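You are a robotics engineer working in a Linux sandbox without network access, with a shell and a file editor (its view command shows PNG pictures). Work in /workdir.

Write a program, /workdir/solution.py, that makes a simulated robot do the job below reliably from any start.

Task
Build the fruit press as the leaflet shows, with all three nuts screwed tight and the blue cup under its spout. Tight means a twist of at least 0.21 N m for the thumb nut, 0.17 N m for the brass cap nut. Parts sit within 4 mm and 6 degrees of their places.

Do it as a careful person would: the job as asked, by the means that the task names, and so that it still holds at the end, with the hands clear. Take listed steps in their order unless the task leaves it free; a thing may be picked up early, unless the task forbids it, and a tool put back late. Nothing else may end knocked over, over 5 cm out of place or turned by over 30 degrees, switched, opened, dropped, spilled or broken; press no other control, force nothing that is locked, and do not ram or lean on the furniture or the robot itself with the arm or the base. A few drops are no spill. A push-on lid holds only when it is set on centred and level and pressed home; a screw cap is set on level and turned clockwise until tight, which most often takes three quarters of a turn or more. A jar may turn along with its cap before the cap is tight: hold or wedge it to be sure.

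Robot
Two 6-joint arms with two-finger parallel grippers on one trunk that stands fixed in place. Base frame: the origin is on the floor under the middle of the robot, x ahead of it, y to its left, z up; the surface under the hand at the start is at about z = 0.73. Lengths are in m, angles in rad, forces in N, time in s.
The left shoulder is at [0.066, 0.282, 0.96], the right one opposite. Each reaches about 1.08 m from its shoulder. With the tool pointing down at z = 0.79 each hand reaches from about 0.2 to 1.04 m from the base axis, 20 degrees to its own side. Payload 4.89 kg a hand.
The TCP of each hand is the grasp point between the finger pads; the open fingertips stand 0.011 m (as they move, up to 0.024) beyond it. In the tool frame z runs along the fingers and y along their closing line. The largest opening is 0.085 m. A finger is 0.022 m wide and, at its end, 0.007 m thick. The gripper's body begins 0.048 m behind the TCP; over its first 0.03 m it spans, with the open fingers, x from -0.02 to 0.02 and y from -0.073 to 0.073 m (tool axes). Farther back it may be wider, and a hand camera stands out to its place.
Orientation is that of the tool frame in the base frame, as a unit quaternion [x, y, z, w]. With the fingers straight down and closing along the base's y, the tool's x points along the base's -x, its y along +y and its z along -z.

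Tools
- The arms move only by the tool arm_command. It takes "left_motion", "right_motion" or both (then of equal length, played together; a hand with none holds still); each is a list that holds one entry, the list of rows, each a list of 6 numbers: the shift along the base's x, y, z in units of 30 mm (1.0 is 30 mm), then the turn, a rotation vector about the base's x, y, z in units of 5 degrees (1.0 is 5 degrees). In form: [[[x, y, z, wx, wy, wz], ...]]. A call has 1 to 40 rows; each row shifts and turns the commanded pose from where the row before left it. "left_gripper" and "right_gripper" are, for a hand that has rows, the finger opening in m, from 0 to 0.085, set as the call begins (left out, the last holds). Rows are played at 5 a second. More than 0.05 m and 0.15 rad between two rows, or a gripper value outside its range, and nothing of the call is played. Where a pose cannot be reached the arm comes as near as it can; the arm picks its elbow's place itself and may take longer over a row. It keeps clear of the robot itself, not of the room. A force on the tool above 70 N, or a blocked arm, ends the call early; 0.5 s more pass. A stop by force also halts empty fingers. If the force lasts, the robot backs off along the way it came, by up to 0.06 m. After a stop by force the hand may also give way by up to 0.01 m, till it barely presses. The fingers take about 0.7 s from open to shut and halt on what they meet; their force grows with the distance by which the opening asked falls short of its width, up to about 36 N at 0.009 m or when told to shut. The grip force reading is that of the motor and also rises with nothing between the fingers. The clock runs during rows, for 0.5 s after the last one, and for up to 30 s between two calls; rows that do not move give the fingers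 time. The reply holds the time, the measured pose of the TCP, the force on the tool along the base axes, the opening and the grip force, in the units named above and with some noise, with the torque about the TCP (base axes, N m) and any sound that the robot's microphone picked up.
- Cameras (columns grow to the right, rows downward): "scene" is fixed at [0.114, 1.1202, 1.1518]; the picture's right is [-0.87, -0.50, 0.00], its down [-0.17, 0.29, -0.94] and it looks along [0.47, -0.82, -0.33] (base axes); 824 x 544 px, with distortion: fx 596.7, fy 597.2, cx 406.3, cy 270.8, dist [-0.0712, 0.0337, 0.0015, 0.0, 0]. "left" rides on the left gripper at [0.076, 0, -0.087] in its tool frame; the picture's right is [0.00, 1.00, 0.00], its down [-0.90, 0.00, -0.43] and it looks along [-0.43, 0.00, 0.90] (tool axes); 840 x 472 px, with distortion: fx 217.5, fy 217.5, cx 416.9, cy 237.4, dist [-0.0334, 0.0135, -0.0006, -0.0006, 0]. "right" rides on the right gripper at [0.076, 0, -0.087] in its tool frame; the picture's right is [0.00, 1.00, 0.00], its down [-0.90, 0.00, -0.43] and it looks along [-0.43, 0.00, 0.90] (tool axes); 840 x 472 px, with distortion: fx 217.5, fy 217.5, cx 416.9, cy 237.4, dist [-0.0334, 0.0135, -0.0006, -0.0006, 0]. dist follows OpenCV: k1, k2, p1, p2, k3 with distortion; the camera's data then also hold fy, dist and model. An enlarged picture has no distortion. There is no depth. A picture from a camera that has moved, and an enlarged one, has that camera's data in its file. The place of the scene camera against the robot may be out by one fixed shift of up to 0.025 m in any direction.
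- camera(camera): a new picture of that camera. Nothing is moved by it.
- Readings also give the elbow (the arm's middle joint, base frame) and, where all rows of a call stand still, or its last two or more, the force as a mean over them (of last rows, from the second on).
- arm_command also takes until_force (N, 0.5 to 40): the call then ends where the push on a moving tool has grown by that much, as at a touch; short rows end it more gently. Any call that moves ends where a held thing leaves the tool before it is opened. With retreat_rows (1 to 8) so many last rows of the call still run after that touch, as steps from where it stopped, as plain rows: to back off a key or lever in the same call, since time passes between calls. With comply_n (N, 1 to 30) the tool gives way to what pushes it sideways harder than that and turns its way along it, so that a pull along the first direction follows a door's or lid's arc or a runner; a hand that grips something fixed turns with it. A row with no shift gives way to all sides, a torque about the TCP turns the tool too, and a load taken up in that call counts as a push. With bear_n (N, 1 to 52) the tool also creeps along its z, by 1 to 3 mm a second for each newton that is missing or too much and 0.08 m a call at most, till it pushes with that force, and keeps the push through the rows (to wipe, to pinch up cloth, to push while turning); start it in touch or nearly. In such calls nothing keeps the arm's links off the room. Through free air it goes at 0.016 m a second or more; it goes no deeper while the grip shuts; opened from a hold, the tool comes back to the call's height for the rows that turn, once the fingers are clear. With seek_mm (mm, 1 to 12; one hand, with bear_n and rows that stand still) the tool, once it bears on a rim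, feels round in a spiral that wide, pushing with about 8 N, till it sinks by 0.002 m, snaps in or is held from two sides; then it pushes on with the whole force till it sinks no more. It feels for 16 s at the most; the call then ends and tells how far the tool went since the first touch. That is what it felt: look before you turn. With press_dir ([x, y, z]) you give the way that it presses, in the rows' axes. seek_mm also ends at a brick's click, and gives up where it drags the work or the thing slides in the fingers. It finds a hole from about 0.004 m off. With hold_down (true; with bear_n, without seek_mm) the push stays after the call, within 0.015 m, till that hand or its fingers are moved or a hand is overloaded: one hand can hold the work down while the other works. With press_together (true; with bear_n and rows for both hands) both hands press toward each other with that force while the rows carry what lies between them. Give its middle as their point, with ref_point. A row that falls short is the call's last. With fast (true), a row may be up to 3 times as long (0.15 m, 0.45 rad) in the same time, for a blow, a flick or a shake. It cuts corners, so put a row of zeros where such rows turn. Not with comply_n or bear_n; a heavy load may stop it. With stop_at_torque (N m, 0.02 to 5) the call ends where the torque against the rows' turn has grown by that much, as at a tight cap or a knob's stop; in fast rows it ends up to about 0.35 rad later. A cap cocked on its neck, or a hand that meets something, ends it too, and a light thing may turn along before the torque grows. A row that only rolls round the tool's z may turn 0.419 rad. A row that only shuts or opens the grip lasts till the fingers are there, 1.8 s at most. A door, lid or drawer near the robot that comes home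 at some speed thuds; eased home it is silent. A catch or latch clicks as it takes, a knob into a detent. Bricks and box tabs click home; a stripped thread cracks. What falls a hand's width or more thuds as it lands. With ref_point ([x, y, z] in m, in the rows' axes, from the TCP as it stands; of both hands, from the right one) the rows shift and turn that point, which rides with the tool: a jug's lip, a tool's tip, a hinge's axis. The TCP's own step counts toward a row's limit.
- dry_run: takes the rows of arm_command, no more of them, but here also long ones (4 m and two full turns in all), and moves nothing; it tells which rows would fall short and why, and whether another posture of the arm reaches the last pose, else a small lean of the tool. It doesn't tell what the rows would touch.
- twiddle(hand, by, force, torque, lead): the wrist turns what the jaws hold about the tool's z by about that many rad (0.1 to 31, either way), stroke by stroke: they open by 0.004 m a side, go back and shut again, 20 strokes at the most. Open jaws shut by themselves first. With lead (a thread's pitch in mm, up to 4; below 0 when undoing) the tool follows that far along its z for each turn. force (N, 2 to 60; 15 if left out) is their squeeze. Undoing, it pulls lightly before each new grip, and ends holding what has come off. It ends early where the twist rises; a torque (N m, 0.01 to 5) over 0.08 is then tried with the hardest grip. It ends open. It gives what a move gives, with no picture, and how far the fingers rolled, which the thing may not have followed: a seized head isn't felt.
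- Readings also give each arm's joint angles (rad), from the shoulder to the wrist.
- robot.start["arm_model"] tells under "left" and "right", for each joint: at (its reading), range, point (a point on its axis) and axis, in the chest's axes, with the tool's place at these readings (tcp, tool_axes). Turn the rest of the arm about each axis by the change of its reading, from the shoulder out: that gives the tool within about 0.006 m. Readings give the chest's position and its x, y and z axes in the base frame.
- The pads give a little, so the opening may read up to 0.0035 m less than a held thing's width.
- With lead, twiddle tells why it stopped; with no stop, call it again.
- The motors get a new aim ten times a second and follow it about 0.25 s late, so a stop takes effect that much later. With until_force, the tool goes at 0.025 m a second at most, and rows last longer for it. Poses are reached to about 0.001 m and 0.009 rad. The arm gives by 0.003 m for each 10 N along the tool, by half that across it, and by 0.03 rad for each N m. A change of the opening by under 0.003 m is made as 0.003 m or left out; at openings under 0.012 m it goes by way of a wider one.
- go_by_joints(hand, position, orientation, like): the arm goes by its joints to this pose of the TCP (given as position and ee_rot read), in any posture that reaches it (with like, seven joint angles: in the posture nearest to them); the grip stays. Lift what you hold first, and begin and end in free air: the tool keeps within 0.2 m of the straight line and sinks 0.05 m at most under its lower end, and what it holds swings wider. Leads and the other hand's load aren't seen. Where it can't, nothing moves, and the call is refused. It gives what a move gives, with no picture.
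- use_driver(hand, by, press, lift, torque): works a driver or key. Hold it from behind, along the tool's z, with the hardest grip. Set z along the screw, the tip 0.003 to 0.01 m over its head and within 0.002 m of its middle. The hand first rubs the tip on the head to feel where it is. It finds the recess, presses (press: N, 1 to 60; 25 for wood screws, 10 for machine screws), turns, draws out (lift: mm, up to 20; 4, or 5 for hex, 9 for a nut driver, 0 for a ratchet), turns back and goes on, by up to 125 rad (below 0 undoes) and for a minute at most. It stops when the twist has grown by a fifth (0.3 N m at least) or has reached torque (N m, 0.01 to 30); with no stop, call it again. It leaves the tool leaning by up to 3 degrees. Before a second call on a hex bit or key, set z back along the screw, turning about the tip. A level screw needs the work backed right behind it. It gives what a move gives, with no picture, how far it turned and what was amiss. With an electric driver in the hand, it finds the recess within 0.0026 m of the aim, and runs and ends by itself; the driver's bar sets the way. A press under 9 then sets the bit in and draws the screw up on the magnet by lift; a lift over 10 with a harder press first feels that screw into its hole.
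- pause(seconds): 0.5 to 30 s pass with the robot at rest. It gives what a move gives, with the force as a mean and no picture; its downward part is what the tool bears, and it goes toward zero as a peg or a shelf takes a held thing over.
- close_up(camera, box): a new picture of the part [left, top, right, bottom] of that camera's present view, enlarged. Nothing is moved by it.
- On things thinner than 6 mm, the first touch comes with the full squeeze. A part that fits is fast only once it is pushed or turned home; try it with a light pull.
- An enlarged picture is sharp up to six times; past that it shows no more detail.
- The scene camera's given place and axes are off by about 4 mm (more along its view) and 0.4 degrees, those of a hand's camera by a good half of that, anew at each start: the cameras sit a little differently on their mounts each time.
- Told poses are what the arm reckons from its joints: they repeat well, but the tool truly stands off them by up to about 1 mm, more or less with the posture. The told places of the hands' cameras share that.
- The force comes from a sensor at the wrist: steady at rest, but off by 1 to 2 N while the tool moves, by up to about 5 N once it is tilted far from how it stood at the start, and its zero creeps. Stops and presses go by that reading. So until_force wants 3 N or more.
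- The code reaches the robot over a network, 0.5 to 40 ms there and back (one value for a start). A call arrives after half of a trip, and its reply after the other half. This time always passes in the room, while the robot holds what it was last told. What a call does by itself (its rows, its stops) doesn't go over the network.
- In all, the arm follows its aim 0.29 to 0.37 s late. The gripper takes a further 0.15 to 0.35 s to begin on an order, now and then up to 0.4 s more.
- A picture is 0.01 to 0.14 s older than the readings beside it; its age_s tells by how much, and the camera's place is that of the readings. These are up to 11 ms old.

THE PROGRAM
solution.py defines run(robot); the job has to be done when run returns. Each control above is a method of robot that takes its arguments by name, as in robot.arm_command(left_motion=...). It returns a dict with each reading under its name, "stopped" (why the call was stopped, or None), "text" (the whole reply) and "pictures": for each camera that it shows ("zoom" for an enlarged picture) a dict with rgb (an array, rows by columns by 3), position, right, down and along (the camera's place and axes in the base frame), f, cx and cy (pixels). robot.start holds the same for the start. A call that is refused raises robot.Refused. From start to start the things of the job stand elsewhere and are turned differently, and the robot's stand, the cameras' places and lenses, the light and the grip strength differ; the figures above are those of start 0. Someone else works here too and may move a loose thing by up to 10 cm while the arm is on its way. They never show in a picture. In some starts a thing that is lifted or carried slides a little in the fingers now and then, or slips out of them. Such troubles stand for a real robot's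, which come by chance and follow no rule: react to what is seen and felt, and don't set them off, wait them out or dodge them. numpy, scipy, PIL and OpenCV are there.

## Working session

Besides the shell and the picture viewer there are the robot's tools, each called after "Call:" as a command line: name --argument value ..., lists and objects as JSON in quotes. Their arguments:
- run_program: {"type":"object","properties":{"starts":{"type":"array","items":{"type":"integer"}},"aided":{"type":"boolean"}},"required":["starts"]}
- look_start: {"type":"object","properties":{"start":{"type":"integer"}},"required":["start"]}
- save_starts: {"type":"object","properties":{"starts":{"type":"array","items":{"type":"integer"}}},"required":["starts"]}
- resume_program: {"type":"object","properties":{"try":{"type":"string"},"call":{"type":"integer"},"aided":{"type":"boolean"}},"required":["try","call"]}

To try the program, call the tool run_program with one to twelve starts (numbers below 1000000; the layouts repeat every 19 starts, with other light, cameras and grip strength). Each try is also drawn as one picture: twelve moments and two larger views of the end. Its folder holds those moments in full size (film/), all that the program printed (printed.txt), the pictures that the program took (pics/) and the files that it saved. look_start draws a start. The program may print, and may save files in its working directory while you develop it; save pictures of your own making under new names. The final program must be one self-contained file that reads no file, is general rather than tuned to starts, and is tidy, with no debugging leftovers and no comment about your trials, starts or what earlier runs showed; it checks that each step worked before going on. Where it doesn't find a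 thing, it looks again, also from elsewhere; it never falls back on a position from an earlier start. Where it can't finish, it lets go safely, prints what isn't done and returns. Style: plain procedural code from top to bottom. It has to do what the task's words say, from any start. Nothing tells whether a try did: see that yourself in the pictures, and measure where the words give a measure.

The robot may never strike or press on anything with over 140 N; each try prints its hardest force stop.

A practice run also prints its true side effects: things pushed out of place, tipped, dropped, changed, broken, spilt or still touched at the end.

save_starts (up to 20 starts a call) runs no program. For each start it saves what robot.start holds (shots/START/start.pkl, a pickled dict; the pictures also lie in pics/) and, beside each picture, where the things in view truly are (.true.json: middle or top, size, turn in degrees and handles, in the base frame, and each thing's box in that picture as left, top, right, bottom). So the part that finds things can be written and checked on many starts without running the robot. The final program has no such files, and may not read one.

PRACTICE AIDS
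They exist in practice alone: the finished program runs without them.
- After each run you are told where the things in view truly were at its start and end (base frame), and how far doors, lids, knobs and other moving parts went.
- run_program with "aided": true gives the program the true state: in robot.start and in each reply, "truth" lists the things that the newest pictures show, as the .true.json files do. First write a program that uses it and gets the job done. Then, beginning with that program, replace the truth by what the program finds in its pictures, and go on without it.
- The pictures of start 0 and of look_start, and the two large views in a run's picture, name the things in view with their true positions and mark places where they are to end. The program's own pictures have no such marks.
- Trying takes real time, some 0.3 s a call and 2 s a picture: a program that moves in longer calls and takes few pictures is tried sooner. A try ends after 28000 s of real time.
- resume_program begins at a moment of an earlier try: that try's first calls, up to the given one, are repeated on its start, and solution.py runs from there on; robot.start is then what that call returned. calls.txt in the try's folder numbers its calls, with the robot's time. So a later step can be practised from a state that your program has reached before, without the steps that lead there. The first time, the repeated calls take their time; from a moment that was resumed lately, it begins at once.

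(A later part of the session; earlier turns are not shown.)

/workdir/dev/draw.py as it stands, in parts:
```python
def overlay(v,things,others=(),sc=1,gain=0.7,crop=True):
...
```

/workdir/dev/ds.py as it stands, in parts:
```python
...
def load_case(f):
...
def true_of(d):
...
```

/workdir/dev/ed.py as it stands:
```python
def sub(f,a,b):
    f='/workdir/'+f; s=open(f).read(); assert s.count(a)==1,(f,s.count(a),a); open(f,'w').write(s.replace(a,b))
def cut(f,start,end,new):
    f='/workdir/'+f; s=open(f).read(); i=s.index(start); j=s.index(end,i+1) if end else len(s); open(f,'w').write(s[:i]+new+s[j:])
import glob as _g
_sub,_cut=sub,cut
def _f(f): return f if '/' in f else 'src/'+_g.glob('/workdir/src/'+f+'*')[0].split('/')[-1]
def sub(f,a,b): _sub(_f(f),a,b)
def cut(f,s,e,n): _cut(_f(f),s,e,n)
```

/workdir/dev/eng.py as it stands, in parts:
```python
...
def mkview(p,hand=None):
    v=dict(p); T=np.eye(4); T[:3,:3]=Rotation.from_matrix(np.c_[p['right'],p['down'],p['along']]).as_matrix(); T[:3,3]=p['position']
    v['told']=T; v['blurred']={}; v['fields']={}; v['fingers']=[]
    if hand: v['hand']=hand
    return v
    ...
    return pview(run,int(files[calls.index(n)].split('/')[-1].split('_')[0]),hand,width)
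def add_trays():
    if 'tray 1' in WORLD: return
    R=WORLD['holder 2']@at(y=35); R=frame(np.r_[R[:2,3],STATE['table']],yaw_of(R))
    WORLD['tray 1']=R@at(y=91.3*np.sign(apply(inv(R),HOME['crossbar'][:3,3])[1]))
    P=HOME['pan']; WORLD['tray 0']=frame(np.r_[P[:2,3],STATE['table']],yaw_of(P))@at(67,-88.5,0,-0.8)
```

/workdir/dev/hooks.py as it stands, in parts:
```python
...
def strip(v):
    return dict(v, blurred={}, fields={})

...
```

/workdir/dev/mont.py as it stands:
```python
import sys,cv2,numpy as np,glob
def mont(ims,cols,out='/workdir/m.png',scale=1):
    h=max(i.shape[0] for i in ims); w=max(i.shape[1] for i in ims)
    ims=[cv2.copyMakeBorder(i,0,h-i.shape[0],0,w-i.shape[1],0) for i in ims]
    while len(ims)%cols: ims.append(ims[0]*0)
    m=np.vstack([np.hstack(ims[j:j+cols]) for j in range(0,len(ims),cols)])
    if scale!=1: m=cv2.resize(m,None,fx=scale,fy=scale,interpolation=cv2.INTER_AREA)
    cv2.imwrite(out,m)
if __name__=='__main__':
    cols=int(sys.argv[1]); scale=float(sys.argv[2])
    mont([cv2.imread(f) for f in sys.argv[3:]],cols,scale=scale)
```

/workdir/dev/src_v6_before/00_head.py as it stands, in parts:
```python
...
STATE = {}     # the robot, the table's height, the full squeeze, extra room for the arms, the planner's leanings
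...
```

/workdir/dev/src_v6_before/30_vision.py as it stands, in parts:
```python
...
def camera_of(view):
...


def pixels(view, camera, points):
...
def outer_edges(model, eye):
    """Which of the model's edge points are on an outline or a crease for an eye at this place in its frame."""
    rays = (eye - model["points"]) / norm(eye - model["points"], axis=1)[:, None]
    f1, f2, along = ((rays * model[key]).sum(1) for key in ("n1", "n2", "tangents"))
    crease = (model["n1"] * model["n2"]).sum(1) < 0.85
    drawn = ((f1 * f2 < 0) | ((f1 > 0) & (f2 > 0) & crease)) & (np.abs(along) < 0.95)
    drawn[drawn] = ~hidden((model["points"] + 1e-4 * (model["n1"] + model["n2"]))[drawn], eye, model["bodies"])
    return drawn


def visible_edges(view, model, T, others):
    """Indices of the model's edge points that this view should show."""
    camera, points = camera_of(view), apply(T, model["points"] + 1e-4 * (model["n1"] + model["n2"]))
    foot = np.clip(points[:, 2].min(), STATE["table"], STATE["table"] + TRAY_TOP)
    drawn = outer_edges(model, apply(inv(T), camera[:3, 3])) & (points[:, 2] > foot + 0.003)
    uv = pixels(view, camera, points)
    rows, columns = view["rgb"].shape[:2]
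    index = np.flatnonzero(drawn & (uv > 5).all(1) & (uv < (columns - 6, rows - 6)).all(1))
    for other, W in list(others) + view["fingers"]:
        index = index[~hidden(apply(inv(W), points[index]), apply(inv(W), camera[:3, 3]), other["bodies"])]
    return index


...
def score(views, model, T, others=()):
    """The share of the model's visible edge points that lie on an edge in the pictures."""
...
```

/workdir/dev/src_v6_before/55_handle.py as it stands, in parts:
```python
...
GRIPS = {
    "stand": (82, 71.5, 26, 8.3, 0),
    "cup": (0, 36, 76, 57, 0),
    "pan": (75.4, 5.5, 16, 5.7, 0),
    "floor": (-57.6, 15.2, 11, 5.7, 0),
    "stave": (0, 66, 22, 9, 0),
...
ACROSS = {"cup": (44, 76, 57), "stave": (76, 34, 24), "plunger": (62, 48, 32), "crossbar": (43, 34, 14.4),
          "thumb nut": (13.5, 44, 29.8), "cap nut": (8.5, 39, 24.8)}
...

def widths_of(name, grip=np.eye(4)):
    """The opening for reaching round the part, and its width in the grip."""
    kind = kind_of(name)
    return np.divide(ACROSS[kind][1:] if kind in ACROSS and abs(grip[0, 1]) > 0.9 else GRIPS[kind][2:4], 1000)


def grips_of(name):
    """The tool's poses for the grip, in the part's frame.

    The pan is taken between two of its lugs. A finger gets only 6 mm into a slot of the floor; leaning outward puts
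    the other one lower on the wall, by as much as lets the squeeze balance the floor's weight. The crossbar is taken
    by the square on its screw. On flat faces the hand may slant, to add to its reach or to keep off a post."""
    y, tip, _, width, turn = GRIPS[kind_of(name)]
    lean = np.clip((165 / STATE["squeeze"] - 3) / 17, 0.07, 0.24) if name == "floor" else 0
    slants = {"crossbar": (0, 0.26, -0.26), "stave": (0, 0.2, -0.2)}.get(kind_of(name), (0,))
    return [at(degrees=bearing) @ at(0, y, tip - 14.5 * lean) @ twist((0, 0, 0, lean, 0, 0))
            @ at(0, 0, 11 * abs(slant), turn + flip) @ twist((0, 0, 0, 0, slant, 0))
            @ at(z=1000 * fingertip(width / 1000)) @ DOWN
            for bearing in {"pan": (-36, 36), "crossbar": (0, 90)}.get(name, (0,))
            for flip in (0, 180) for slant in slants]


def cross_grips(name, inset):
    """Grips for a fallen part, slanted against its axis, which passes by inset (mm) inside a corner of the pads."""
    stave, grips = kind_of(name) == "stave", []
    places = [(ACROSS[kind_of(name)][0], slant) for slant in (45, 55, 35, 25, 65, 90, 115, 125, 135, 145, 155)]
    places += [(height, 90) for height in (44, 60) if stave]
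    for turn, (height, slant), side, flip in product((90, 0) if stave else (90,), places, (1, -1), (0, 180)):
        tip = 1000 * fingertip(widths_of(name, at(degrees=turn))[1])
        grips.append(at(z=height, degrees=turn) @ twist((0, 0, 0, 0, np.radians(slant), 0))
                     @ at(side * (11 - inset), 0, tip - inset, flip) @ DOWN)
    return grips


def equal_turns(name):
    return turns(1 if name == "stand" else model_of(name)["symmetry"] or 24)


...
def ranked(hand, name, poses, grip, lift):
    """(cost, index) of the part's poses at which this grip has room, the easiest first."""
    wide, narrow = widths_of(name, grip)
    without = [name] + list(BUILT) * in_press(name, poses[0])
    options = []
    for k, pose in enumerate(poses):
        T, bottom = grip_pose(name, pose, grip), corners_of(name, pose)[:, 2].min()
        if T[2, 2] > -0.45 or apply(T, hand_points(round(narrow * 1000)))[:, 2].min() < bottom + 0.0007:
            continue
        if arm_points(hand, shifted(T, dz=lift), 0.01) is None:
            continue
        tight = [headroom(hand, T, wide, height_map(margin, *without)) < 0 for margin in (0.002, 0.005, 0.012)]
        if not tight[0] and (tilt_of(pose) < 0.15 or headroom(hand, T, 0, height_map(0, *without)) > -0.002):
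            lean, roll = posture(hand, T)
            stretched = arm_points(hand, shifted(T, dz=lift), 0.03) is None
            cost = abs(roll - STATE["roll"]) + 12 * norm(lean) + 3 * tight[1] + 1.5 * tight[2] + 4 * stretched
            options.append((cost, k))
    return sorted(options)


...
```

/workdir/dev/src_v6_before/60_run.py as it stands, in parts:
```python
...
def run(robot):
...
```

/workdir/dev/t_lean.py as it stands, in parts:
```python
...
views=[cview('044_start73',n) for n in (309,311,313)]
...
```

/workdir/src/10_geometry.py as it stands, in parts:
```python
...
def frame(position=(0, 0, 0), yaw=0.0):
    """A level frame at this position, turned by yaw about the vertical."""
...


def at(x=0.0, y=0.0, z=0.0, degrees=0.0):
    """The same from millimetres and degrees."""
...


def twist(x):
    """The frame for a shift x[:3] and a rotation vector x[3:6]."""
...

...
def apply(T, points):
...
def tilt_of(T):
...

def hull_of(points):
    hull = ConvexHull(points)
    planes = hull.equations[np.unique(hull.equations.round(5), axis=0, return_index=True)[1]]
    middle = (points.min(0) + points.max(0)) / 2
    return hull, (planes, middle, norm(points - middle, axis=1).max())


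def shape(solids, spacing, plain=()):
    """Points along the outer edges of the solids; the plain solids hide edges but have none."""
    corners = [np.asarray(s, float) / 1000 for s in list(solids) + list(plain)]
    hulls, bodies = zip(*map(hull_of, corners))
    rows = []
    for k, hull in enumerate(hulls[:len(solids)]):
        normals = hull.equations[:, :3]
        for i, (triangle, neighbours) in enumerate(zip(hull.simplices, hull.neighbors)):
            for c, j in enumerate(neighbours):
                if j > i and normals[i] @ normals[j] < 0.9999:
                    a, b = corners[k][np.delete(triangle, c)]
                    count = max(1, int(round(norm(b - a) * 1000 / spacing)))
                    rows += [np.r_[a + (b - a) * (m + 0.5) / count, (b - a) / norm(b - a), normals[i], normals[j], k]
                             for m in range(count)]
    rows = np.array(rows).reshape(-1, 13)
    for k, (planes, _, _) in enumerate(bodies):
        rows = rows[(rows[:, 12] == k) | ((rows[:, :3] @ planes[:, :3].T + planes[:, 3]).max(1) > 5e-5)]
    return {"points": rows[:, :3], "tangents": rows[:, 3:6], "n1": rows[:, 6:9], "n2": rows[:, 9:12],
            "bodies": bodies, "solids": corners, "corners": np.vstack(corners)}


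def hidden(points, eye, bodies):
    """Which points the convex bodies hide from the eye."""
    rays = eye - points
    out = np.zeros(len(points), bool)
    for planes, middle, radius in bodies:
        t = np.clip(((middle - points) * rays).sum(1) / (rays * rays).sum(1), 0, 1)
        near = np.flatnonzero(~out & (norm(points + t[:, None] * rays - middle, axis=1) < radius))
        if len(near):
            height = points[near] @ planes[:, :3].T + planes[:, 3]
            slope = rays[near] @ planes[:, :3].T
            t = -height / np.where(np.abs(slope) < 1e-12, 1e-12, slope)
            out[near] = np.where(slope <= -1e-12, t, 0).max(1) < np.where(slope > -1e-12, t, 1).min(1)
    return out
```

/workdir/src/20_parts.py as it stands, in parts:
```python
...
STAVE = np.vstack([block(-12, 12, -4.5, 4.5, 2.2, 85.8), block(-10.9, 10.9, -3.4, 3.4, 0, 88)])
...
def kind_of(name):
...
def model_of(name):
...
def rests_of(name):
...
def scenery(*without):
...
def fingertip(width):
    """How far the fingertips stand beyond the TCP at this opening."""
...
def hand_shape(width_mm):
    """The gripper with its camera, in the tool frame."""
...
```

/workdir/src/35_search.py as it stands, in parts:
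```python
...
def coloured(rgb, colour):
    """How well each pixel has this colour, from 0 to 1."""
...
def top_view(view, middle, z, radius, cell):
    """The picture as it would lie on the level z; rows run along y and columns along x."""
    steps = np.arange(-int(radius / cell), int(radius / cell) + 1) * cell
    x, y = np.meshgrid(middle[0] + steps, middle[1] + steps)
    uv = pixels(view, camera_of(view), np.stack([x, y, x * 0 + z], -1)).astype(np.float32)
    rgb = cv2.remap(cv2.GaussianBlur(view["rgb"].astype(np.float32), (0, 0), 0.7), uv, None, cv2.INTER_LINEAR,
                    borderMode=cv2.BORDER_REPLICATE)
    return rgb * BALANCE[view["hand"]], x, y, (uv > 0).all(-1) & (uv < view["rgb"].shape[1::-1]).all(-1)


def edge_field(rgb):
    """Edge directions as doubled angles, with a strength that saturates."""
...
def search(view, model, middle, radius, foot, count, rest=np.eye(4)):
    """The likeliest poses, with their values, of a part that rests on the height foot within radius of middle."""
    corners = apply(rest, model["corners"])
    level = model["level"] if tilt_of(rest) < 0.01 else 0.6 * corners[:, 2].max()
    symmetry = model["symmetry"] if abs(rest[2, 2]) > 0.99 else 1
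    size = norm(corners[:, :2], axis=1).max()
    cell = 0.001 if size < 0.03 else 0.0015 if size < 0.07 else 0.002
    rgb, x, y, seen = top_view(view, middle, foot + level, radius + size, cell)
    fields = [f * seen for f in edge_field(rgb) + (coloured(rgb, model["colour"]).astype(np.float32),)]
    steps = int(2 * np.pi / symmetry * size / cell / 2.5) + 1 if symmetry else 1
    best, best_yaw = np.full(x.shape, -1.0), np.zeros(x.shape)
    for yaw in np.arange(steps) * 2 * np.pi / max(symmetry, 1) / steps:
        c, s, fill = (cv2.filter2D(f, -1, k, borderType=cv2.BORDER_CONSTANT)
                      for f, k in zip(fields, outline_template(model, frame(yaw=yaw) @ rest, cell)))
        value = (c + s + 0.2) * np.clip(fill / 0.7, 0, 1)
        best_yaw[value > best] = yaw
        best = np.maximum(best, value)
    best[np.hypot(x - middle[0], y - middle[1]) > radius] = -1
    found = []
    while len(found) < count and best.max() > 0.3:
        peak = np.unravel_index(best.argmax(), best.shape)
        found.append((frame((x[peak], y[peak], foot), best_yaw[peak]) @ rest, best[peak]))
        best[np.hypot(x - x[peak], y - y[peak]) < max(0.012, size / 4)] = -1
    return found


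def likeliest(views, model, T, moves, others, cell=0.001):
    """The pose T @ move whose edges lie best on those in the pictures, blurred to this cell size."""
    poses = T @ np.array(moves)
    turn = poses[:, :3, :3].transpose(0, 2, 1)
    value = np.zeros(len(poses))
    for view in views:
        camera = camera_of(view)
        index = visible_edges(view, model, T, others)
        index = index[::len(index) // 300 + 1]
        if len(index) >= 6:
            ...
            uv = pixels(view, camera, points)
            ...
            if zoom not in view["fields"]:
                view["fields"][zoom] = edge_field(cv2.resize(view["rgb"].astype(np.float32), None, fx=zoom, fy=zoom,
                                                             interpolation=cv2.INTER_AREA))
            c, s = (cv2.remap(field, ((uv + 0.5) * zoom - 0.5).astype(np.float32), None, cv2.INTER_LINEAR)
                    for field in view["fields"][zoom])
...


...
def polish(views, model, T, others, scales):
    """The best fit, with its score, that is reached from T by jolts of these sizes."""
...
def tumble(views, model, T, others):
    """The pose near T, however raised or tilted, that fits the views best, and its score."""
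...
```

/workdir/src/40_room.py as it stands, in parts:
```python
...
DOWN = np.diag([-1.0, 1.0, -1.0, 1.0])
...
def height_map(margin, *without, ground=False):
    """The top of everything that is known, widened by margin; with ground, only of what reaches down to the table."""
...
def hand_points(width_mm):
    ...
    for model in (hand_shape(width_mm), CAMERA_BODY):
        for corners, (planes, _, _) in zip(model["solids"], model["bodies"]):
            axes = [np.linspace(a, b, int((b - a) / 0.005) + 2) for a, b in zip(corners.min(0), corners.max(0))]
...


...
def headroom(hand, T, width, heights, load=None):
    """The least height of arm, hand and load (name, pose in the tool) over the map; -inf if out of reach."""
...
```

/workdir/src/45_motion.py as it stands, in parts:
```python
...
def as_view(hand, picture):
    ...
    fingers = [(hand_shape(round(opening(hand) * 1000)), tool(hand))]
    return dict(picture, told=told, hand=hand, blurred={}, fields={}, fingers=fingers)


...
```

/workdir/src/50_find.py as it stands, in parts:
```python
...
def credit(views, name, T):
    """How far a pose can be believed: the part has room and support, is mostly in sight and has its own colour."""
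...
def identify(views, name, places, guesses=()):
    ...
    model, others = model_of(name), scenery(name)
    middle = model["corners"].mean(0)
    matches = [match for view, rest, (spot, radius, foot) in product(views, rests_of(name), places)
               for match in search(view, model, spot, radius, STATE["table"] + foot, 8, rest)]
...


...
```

```bash
cd /workdir/dev && python - <<'E'
from ed import *
cut('55_handle','def widths_of(','def grips_of(','''def widths_of(name, grip=DOWN):
    """The opening for reaching round the part, and its width in the grip."""
    kind = kind_of(name)
    if kind == "stave" and grip[2, 2] > -0.95:
        return np.ptp(STAVE @ grip[:3, 1]) / 1000 + np.array([0.007, 0])
    return np.divide(ACROSS[kind][1:] if kind in ACROSS and abs(grip[0, 1]) > 0.9 else GRIPS[kind][2:4], 1000)


''')
cut('55_handle','def cross_grips(','def equal_turns(','''def cross_grip(name, inset, turn, height, slant, side, flip):
    """A grip that is slanted against the part's axis, which passes by inset (mm) inside a corner of the pads."""
    grip = at(z=height, degrees=turn) @ twist((0, 0, 0, 0, np.radians(slant), 0))
    return grip @ at(side * (11 - inset), 0, 1000 * fingertip(widths_of(name, grip @ DOWN)[1]) - inset, flip) @ DOWN


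def cross_grips(name):
    """Grips for a fallen part, the firmest first."""
    stave = kind_of(name) == "stave"
    slants = (45, 55, 35, 25, 65, 90, 115, 125, 135, 145, 155)
    return [cross_grip(name, *choice) for choice in product(
        (8, 5.5, 3.5, 2), (90, 0) if stave else (90,), [ACROSS[kind_of(name)][0]], slants, (1, -1), (0, 180))]


def odd_grips(name):
    """A scatter of grips for a stave in a tight place: anywhere along it, shallow, or askew to its faces."""
    dice = STATE["dice"]
    for _ in range(6000):
        turn, half_width, half_depth, play_in = ((90, 4.5, 12, 40), (0, 12, 4.5, 15))[dice.random() < 0.7]
        skew, slant, overlap = dice.triangular(-play_in, 0, play_in), dice.uniform(25, 155), dice.uniform(4, 9)
        (c, c_slant), (s, s_slant) = np.abs([f(np.radians([skew, slant])) for f in (np.cos, np.sin)])
        inset = (overlap - half_depth * c + half_width * s) / (c_slant + s_slant)
        yield cross_grip(name, inset, turn + skew, dice.uniform(44, 83), slant, dice.choice((1, -1)),
                         dice.choice((0, 180)))


''')
sub('55_handle','''        tight = [headroom(hand, T, wide, height_map(margin, *without)) < 0 for margin in (0.002, 0.005, 0.012)]
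        if not tight[0] and (tilt_of(pose) < 0.15 or headroom(hand, T, 0, height_map(0, *without)) > -0.002):
''','''        if headroom(hand, T, wide, height_map(STATE["margin"], *without)) < 0:
            continue
        if tilt_of(pose) < 0.15 or headroom(hand, T, narrow, height_map(0, *without)) > -0.002:
            tight = [headroom(hand, T, wide, height_map(margin, *without)) < 0 for margin in (0.005, 0.012)]
''')
sub('55_handle','3 * tight[1] + 1.5 * tight[2]','3 * tight[0] + 1.5 * tight[1]')
E
grep -n "closed-finger\|headroom(hand, T, 0" -r src_v5 | head; grep -rn "widths_of(" ../src | cut -c1-170
```

```text
src_v5/57_recover.py:125:            if (headroom(hand, T, 0, with_part) > 0
src_v5/55_handle.py:111:        if not tight[0] and (tilt_of(pose) < 0.15 or headroom(hand, T, 0, height_map(0, *without)) > -0.002):
../src/55_handle.py:28:def widths_of(name, grip=DOWN):
../src/55_handle.py:55:    return grip @ at(side * (11 - inset), 0, 1000 * fingertip(widths_of(name, grip @ DOWN)[1]) - inset, flip) @ DOWN
../src/55_handle.py:117:    wide, narrow = widths_of(name, grip)
../src/55_handle.py:147:                 widths_of(name, grip)[1], (name, inv(grip)), margins=(0.018,)):
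../src/55_handle.py:154:    heights, width = height_map(0.015), widths_of(name)[0]
../src/55_handle.py:210:    wide, narrow = widths_of(name, inv(T) @ goal)
../src/55_handle.py:230:    travel(hand, stops[0], widths_of(name, grip)[0])
../src/55_handle.py:280:    set_fingers(hand, widths_of(name, inv(hold))[0])
../src/55_handle.py:332:    travel(hand, shifted(target, dz=hover_height(name)), widths_of(name)[0])
```

```bash
cat /tmp/a.txt /tmp/b.txt
```

```text
80/185 stave 7 old 0.49 0.51 t93 off6 | 0.50 t87 off6 160s
82/192 stave 4 old 0.48 0.48 t83 off210 | 0.45 t73 off103 165s
86/293 stave 5 old 0.36 0.44 t31 off170 | 0.40 t24 off128 | 0.40 t89 off222 172s
82/204 stave 4 old 0.37 0.41 t83 off279 | 0.41 t102 off280 | 0.00 t2 off182 179s
90/138 stave 9 old 0.49 0.40 t91 off825 | 0.40 t89 off825 | 0.34 t30 off813 173s
90/164 stave 9 old 0.53 0.00 t12 off890 | 0.00 t6 off881 | 0.00 t51 off829 127s
```

```bash
cd /workdir/dev && kill -- -$(cat /tmp/bash_jobs.1000/7644e51f2317/pid); python - <<'E'
from ed import *
sub('55_handle','headroom(hand, T, narrow, height_map(0, *without)) > -0.002','headroom(hand, T, 0, height_map(0, *without)) > -0.002')
E
cat t_lean.py | head -14; cat > t_id3.py <<'E'
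from ds import *
from mont import mont
import time, cProfile
d=load_case('/workdir/runs/053_start82/id0192.pkl'); name=d['name']; m=model_of(name); views=d['views']; oth=scenery(name)
t=true_of(d)[0]
best=[]
for yaw in (0,180):
    T=frame(t['centre'],np.radians(t['yaw']+yaw))@twist((0,0,0,np.radians(34),0,0))@at(z=-44)
    T,q=polish(views,m,T,oth,(0.7,0.4)); best.append((q,T)); print(q,credit(views,name,T),np.degrees(tilt_of(T)),[round(score([v],m,T,oth),2) for v in views])
T=max(best,key=lambda b:b[0])[1]
mont([overlay(v,[(m,T)],oth,sc=3) for v in views],3)
t0=time.time(); tumble(views,m,T,oth); print('tumble',time.time()-t0)
t0=time.time(); polish(views,m,T,oth,[0]); print('polish',time.time()-t0)
t0=time.time(); search(views[0],m,T[:2,3],0.15,0.735,8,rests_of(name)[1]); print('search',time.time()-t0)
cProfile.run('[polish(views,m,T,oth,[0]) for _ in range(10)]',sort='tottime')
E
python t_id3.py | head -24 | cut -c1-150
```

```text
from eng import *
import time
restore('044_start73','S306'); name='stave 3'; spot=LOST[name]; print(spot)
views=[cview('044_start73',n) for n in (309,311,313)]
model=model_of(name); truth=np.array([0.539,-0.026,0.787])
mid=lambda T: apply(T,model['corners'].mean(0))
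for tilt in (0,20,30,45,60,90):
    for rest in resting(name,tilt):
        t0=time.time(); m=search(views[0],model,truth[:2],0.034,STATE['table']+TRAY_TOP,3,rest)
        print(tilt,'%.1fs'%(time.time()-t0),' '.join('%.2f@%.0f'%(v,norm(mid(T)-truth)*1000) for T,v in m))
        for T,v in m:
            if norm(mid(T)-truth)<0.06:
                t0=time.time(); F,q=tumble(views,model,T,scenery(name)); print('    ->',(mid(F)*1000).round(),'t%.0f'%np.degrees(tilt_of(F)),'%.2f'%q,'%.2f'%credit(views,name,F),'%.1fs'%(time.time()-t0))
0.5057329418934988 1 33.85958589585707 [np.float64(0.44), np.float64(0.48), np.float64(0.57)]
0.25978569991695044 0.919104991394148 74.06928012882216 [np.float64(0.19), np.float64(0.34), np.float64(0.26)]
tumble 0.568314790725708
polish 0.14638638496398926
search 0.6765053272247314
         1567443 function calls (1567173 primitive calls) in 1.929 seconds

   Ordered by: internal time

   ncalls  tottime  percall  cumtime  percall filename:lineno(function)
     4200    0.561    0.000    1.528    0.000 10_geometry.py:116(hidden)
   121350    0.498    0.000    0.498    0.000 {method 'reduce' of 'numpy.ufunc' objects}
    39490    0.126    0.000    0.317    0.000 _linalg.py:2623(norm)
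    39240    0.071    0.000    0.071    0.000 _methods.py:98(_clip)
      120    0.065    0.001    0.131    0.001 30_vision.py:47(edge_candidates)
    39240    0.046    0.000    0.149    0.000 numeric.py:680(flatnonzero)
     8850    0.043    0.000    0.095    0.000 _linalg.py:557(inv)
     9060    0.035    0.000    0.038    0.000 10_geometry.py:27(apply)
    78600    0.035    0.000    0.151    0.000 fromnumeric.py:51(_wrapfunc)
      120    0.035    0.000    1.707    0.014 30_vision.py:34(visible_edges)
    39240    0.034    0.000    0.145    0.000 fromnumeric.py:2241(clip)
    79990    0.029    0.000    0.354    0.000 {method 'sum' of 'numpy.ndarray' objects}
    39240    0.025    0.000    0.046    0.000 fromnumeric.py:1904(ravel)
      360    0.019    0.000    0.019    0.000 {remap}Exception ignored on flushing sys.stdout:
BrokenPipeError: [Errno 32] Broken pipe
```

View /workdir/m.png

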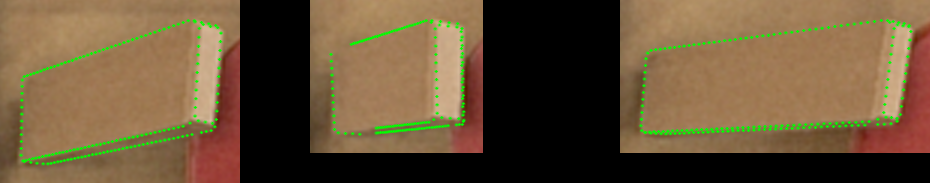

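```bash
cd /workdir/dev && grep -n '"bodies"\|bodies' ../src/*.py | cut -c1-190 && python - <<'E'
from ed import *
cut('10_geometry','def hull_of(','def shape(','''def planes_of(hull):
    return hull.equations[np.unique(hull.equations.round(5), axis=0, return_index=True)[1]]


def ball_round(points):
    middle = (points.min(0) + points.max(0)) / 2
    return np.r_[middle, norm(points - middle, axis=1).max()]


''')
sub('10_geometry','    hulls, bodies = zip(*map(hull_of, corners))\n','    hulls = [ConvexHull(points) for points in corners]\n    bodies = [planes_of(hull) for hull in hulls]\n')
sub('10_geometry','for k, (planes, _, _) in enumerate(bodies):','for k, planes in enumerate(bodies):')
sub('10_geometry','''"bodies": bodies, "solids": corners, "corners": np.vstack(corners)}''','''"bodies": bodies, "balls": np.array([ball_round(points) for points in corners]),
            "solids": corners, "corners": np.vstack(corners)}''')
cut('10_geometry','def hidden(',None,'''def near_sight_lines(points, eye, balls):
    """Whether the lines from the points to the eye pass through the balls; one of the two may be a single one."""
    rays = eye - points
    t = np.clip(((balls[..., :3] - points) * rays).sum(-1) / (rays * rays).sum(-1), 0, 1)
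    return norm(points + t[:, None] * rays - balls[..., :3], axis=1) < balls[..., 3]


def hidden(points, eye, model):
    """Which points the model hides from the eye; all are given in its frame."""
    out = np.zeros(len(points), bool)
    if len(points):
        ball = ball_round(points)
        for k in np.flatnonzero(near_sight_lines(ball[:3], eye, model["balls"] + (0, 0, 0, ball[3]))):
            near = np.flatnonzero(~out & near_sight_lines(points, eye, model["balls"][k]))
            normals, offsets = model["bodies"][k][:, :3].T, model["bodies"][k][:, 3]
            slope = (eye - points[near]) @ normals
            t = -(points[near] @ normals + offsets) / np.where(np.abs(slope) < 1e-12, 1e-12, slope)
            out[near] = np.where(slope <= -1e-12, t, 0).max(1) < np.where(slope > -1e-12, t, 1).min(1)
    return out
''')
sub('30_vision','[drawn], eye, model["bodies"])','[drawn], eye, model)')
sub('30_vision','''    for other, W in list(others) + view["fingers"]:
        index = index[~hidden(apply(inv(W), points[index]), apply(inv(W), camera[:3, 3]), other["bodies"])]
    return index
''','''    index = index[view["fresh"][uv[index, 1].astype(int), uv[index, 0].astype(int)] > 0]
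    for other, W in list(others) + view["fingers"]:
        local = apply(inv(W), np.vstack([points[index], camera[:3, 3]]))
        index = index[~hidden(local[:-1], local[-1], other)]
    return index


def without_known(view, things):
    """The view with the edges that these things account for masked out."""
    camera, fresh = camera_of(view), view["fresh"].copy()
    for k, (model, T) in enumerate(things):
        index = visible_edges(view, model, T, things[:k] + things[k + 1:])
        for point, along in zip(apply(T, model["points"][index]), 0.003 * model["tangents"][index] @ T[:3, :3].T):
            a, b = pixels(view, camera, np.array([point - along, point + along])).round().astype(int).tolist()
            cv2.line(fresh, a, b, 0, 2 + int(0.002 * view["f"] / ((point - camera[:3, 3]) @ camera[:3, 2])))
    return dict(view, fresh=fresh, fields={})
''')
sub('40_room','for corners, (planes, _, _) in zip(model["solids"], model["bodies"]):','for corners, planes in zip(model["solids"], model["bodies"]):')
sub('45_motion','''    return dict(picture, told=told, hand=hand, blurred={}, fields={}, fingers=fingers)''','''    fresh = np.ones(picture["rgb"].shape[:2], np.uint8)
    return dict(picture, told=told, hand=hand, blurred={}, fields={}, fingers=fingers, fresh=fresh)''')
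sub('35_search','''    """The picture as it would lie on the level z; rows run along y and columns along x."""''','''    """The picture and its mask as they would lie on the level z; rows run along y and columns along x."""''')
sub('35_search','''x, y, (uv > 0).all(-1) & (uv < view["rgb"].shape[1::-1]).all(-1)''','''x, y, cv2.remap(view["fresh"], uv, None, cv2.INTER_NEAREST)''')
sub('35_search','''    rgb, x, y, seen = top_view(view, middle, foot + level, radius + size, cell)
    fields = [f * seen for f in edge_field(rgb) + (coloured(rgb, model["colour"]).astype(np.float32),)]
''','''    rgb, x, y, fresh = top_view(view, middle, foot + level, radius + size, cell)
    fields = [f * fresh for f in edge_field(rgb) + (coloured(rgb, model["colour"]).astype(np.float32),)]
''')
sub('35_search','''                view["fields"][zoom] = edge_field(cv2.resize(view["rgb"].astype(np.float32), None, fx=zoom, fy=zoom,
                                                             interpolation=cv2.INTER_AREA))
''','''                rgb, fresh = (cv2.resize(np.float32(view[key]), None, fx=zoom, fy=zoom, interpolation=cv2.INTER_AREA)
                              for key in ("rgb", "fresh"))
                view["fields"][zoom] = [field * fresh for field in edge_field(rgb)]
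''')
sub('50_find','''    middle = model["corners"].mean(0)
    matches =''','''    views, middle = [without_known(view, others) for view in views], model["corners"].mean(0)
    matches =''')
E
sed -i "s/v\['fingers'\]=\[\]$/v['fingers']=[]; v['fresh']=np.ones(v['rgb'].shape[:2],np.uint8)/" eng.py
python - <<'E'
s=open('/workdir/dev/ds.py').read()
s=s.replace("add_trays()\n","add_trays()\n    for v in d['views']: v['fresh']=np.ones(v['rgb'].shape[:2],np.uint8); v['fingers']=[(hand_shape(85),T) for _,T in v['fingers']]\n")
open('/workdir/dev/ds.py','w').write(s)
s=open('/workdir/dev/hooks.py').read()
s=s.replace("return dict(v, blurred={}, fields={})","return dict(v, blurred={}, fields={})")
E
cat >> t_id3.py <<'E'
t0=time.time(); V=[without_known(v,oth) for v in views]; print('mask',time.time()-t0)
mont([(overlay(v,[],crop=False)*(0.3+0.7*v['fresh'][...,None])).astype(np.uint8) for v in V[::2]],2)
E
python t_id3.py | grep -v "^$" | head -12 | cut -c1-150
```

```text
../src/10_geometry.py:98:    hulls, bodies = zip(*map(hull_of, corners))
../src/10_geometry.py:110:    for k, (planes, _, _) in enumerate(bodies):
../src/10_geometry.py:113:            "bodies": bodies, "solids": corners, "corners": np.vstack(corners)}
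../src/10_geometry.py:116:def hidden(points, eye, bodies):
../src/10_geometry.py:117:    """Which points the convex bodies hide from the eye."""
../src/10_geometry.py:120:    for planes, middle, radius in bodies:
../src/30_vision.py:30:    drawn[drawn] = ~hidden((model["points"] + 1e-4 * (model["n1"] + model["n2"]))[drawn], eye, model["bodies"])
../src/30_vision.py:43:        index = index[~hidden(apply(inv(W), points[index]), apply(inv(W), camera[:3, 3]), other["bodies"])]
../src/40_room.py:42:        for corners, (planes, _, _) in zip(model["solids"], model["bodies"]):
0.5057329418934988 1 33.85958589585707 [np.float64(0.44), np.float64(0.48), np.float64(0.57)]
0.25978569991695044 0.919104991394148 74.06928012882216 [np.float64(0.19), np.float64(0.34), np.float64(0.26)]
tumble 0.3715546131134033
polish 0.05063343048095703
search 0.6889703273773193
         576123 function calls (575853 primitive calls) in 0.714 seconds
   Ordered by: internal time
   ncalls  tottime  percall  cumtime  percall filename:lineno(function)
    38430    0.149    0.000    0.149    0.000 {method 'reduce' of 'numpy.ufunc' objects}
     5400    0.061    0.000    0.137    0.000 10_geometry.py:120(near_sight_lines)
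      120    0.060    0.001    0.119    0.001 30_vision.py:60(edge_candidates)
     4200    0.050    0.000    0.381    0.000 10_geometry.py:127(hidden)Traceback (most recent call last):
  File "/workdir/dev/t_id3.py", line 16, in <module>
    t0=time.time(); V=[without_known(v,oth) for v in views]; print('mask',time.time()-t0)
                       ~~~~~~~~~~~~~^^^^^^^
  File "/workdir/src/30_vision.py", line 53, in without_known
    index = visible_edges(view, model, T, things[:k] + things[k + 1:])
  File "/workdir/src/30_vision.py", line 37, in visible_edges
    foot = np.clip(points[:, 2].min(), STATE["table"], STATE["table"] + TRAY_TOP)
                   ~~~~~~~~~~~~~~~~^^
    return umr_minimum(a, axis, None, out, keepdims, initial, where)
ValueError: zero-size array to reduction operation minimum which has no identity
```

View /workdir/m.png

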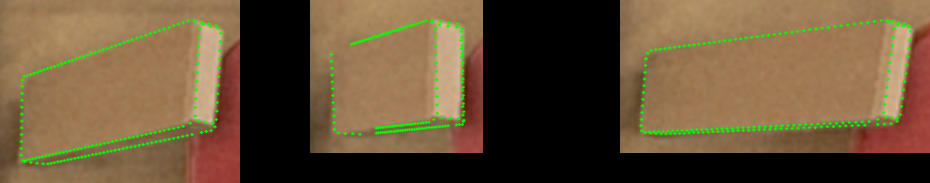

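```bash
cd /workdir; wc -l src/*; cat src/00_head.py src/10_geometry.py
```

```text
   36 src/00_head.py
  138 src/10_geometry.py
  149 src/20_parts.py
  163 src/30_vision.py
  155 src/35_search.py
  123 src/40_room.py
  176 src/45_motion.py
  242 src/50_find.py
  415 src/55_handle.py
  203 src/57_recover.py
  124 src/60_run.py
 1924 total
"""Builds the fruit press in the leaflet's order, finding every part with the hand cameras.

Poses are 4 x 4 frames in the base frame (m, rad). A part's frame has its origin under its middle; the stand's x runs
along its posts and its -y through the gap for the spout."""
from functools import lru_cache
from itertools import product

import cv2
import numpy as np
from numpy.linalg import inv, norm
from scipy.spatial import ConvexHull
from scipy.spatial.transform import Rotation

HANDS = ("left", "right")
SIDE = {"left": 1, "right": -1}
OPEN = 0.085

STATE = {}     # the robot, the table's height, the full squeeze, extra room for the arms, the planner's leanings
READINGS = {}  # the robot's newest readings
AIM = {}       # hand: the commanded pose
BASE = {}      # hand: where the arm's base axis meets its shoulder's height
LENS = {}      # hand: the camera's wide picture, for its lens data
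BALANCE = {}   # hand: the colour gains that make white things white
CAMERA = {}    # hand: the camera's told pose in the tool frame
MOUNT = {}     # hand: the calibrated correction to that pose
WORLD = {}     # name: pose of each part that is not in a hand
HELD = {}      # hand: (name, pose in the tool frame)
HOME = {}      # name: the pose in which the part last stood on the table or a tray
LOST = {}      # name: the spot near which a part has gone missing
BUILT = {}     # name of each part that is in place: what it sits on


class Setback(Exception):
    """A step did not work out and may be tried again."""


# ---------------------------------------------------------------- frames

def frame(position=(0, 0, 0), yaw=0.0):
    """A level frame at this position, turned by yaw about the vertical."""
    T = np.eye(4)
    T[:2, :2] = [[np.cos(yaw), -np.sin(yaw)], [np.sin(yaw), np.cos(yaw)]]
    T[:3, 3] = position
    return T


def at(x=0.0, y=0.0, z=0.0, degrees=0.0):
    """The same from millimetres and degrees."""
    return frame((x / 1000, y / 1000, z / 1000), np.radians(degrees))


def twist(x):
    """The frame for a shift x[:3] and a rotation vector x[3:6]."""
    T = frame(x[:3])
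    T[:3, :3] = cv2.Rodrigues(np.array(x[3:6], float))[0]
    return T


def shifted(T, dx=0.0, dy=0.0, dz=0.0):
    return frame((dx, dy, dz)) @ T


def apply(T, points):
    return np.asarray(points, float) @ T[:3, :3].T + T[:3, 3]


def yaw_of(T):
    return np.arctan2(T[1, 0] - T[0, 1], T[0, 0] + T[1, 1])


def tilt_of(T):
    return np.arccos(np.clip(T[2, 2], -1, 1))


def turn_between(A, B):
    return Rotation.from_matrix(B[:3, :3] @ A[:3, :3].T).as_rotvec()


def wrap(angle, period=2 * np.pi):
    return (angle + period / 2) % period - period / 2


def apart(A, B):
    """Level distance between two frames."""
    return norm(A[:2, 3] - B[:2, 3])


def outside(spots, points):
    """How far each spot lies outside the outline of these points, seen from above."""
    outline = ConvexHull(points[:, :2]).equations
    return (spots[:, :2] @ outline[:, :2].T + outline[:, 2]).max(1)


# ---------------------------------------------------------------- shapes, as unions of convex solids (mm)

def lathe(profile, x=0.0, y=0.0, sides=36, phase=0.0):
    """Corners of a convex solid of revolution; profile lists (radius, height)."""
    a = np.radians(phase) + np.arange(sides) * 2 * np.pi / sides
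    return np.vstack([np.c_[x + r * np.cos(a), y + r * np.sin(a), a * 0 + z] for r, z in profile])


def rod(radius, z0, z1, x=0.0, y=0.0, sides=36):
    return lathe([(radius, z0), (radius, z1)], x, y, sides)


def block(x0, x1, y0, y1, z0, z1):
    return np.array([(x, y, z) for x in (x0, x1) for y in (y0, y1) for z in (z0, z1)], float)


def turned(points, degrees):
    return apply(frame(yaw=np.radians(degrees)), points)


def wall(profile, angles, x=0.0):
    """A ring's segments between these angles; profile is its convex cross-section."""
    section = np.array([(r, 0, z) for r, z in profile], float)
    return [np.vstack([turned(section, a), turned(section, b)]) + (x, 0, 0) for a, b in zip(angles, angles[1:])]


def tube(r0, r1, z0, z1, angles, x=0.0):
    return wall([(r0, z0), (r1, z0), (r1, z1), (r0, z1)], angles, x)


def planes_of(hull):
    return hull.equations[np.unique(hull.equations.round(5), axis=0, return_index=True)[1]]


def ball_round(points):
    middle = (points.min(0) + points.max(0)) / 2
    return np.r_[middle, norm(points - middle, axis=1).max()]


def shape(solids, spacing, plain=()):
    """Points along the outer edges of the solids; the plain solids hide edges but have none."""
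    corners = [np.asarray(s, float) / 1000 for s in list(solids) + list(plain)]
    hulls = [ConvexHull(points) for points in corners]
    bodies = [planes_of(hull) for hull in hulls]
    rows = []
    for k, hull in enumerate(hulls[:len(solids)]):
        normals = hull.equations[:, :3]
        for i, (triangle, neighbours) in enumerate(zip(hull.simplices, hull.neighbors)):
            for c, j in enumerate(neighbours):
                if j > i and normals[i] @ normals[j] < 0.9999:
                    a, b = corners[k][np.delete(triangle, c)]
                    count = max(1, int(round(norm(b - a) * 1000 / spacing)))
                    rows += [np.r_[a + (b - a) * (m + 0.5) / count, (b - a) / norm(b - a), normals[i], normals[j], k]
                             for m in range(count)]
    rows = np.array(rows).reshape(-1, 13)
    for k, planes in enumerate(bodies):
        rows = rows[(rows[:, 12] == k) | ((rows[:, :3] @ planes[:, :3].T + planes[:, 3]).max(1) > 5e-5)]
    return {"points": rows[:, :3], "tangents": rows[:, 3:6], "n1": rows[:, 6:9], "n2": rows[:, 9:12],
            "bodies": bodies, "balls": np.array([ball_round(points) for points in corners]),
            "solids": corners, "corners": np.vstack(corners)}


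def near_sight_lines(points, eye, balls):
    """Whether the lines from the points to the eye pass through the balls; one of the two may be a single one."""
    rays = eye - points
    t = np.clip(((balls[..., :3] - points) * rays).sum(-1) / (rays * rays).sum(-1), 0, 1)
    return norm(points + t[:, None] * rays - balls[..., :3], axis=1) < balls[..., 3]


def hidden(points, eye, model):
    """Which points the model hides from the eye; all are given in its frame."""
    out = np.zeros(len(points), bool)
    if len(points):
        ball = ball_round(points)
        for k in np.flatnonzero(near_sight_lines(ball[:3], eye, model["balls"] + (0, 0, 0, ball[3]))):
            near = np.flatnonzero(~out & near_sight_lines(points, eye, model["balls"][k]))
            normals, offsets = model["bodies"][k][:, :3].T, model["bodies"][k][:, 3]
            slope = (eye - points[near]) @ normals
            t = -(points[near] @ normals + offsets) / np.where(np.abs(slope) < 1e-12, 1e-12, slope)
            out[near] = np.where(slope <= -1e-12, t, 0).max(1) < np.where(slope > -1e-12, t, 1).min(1)
    return out
```

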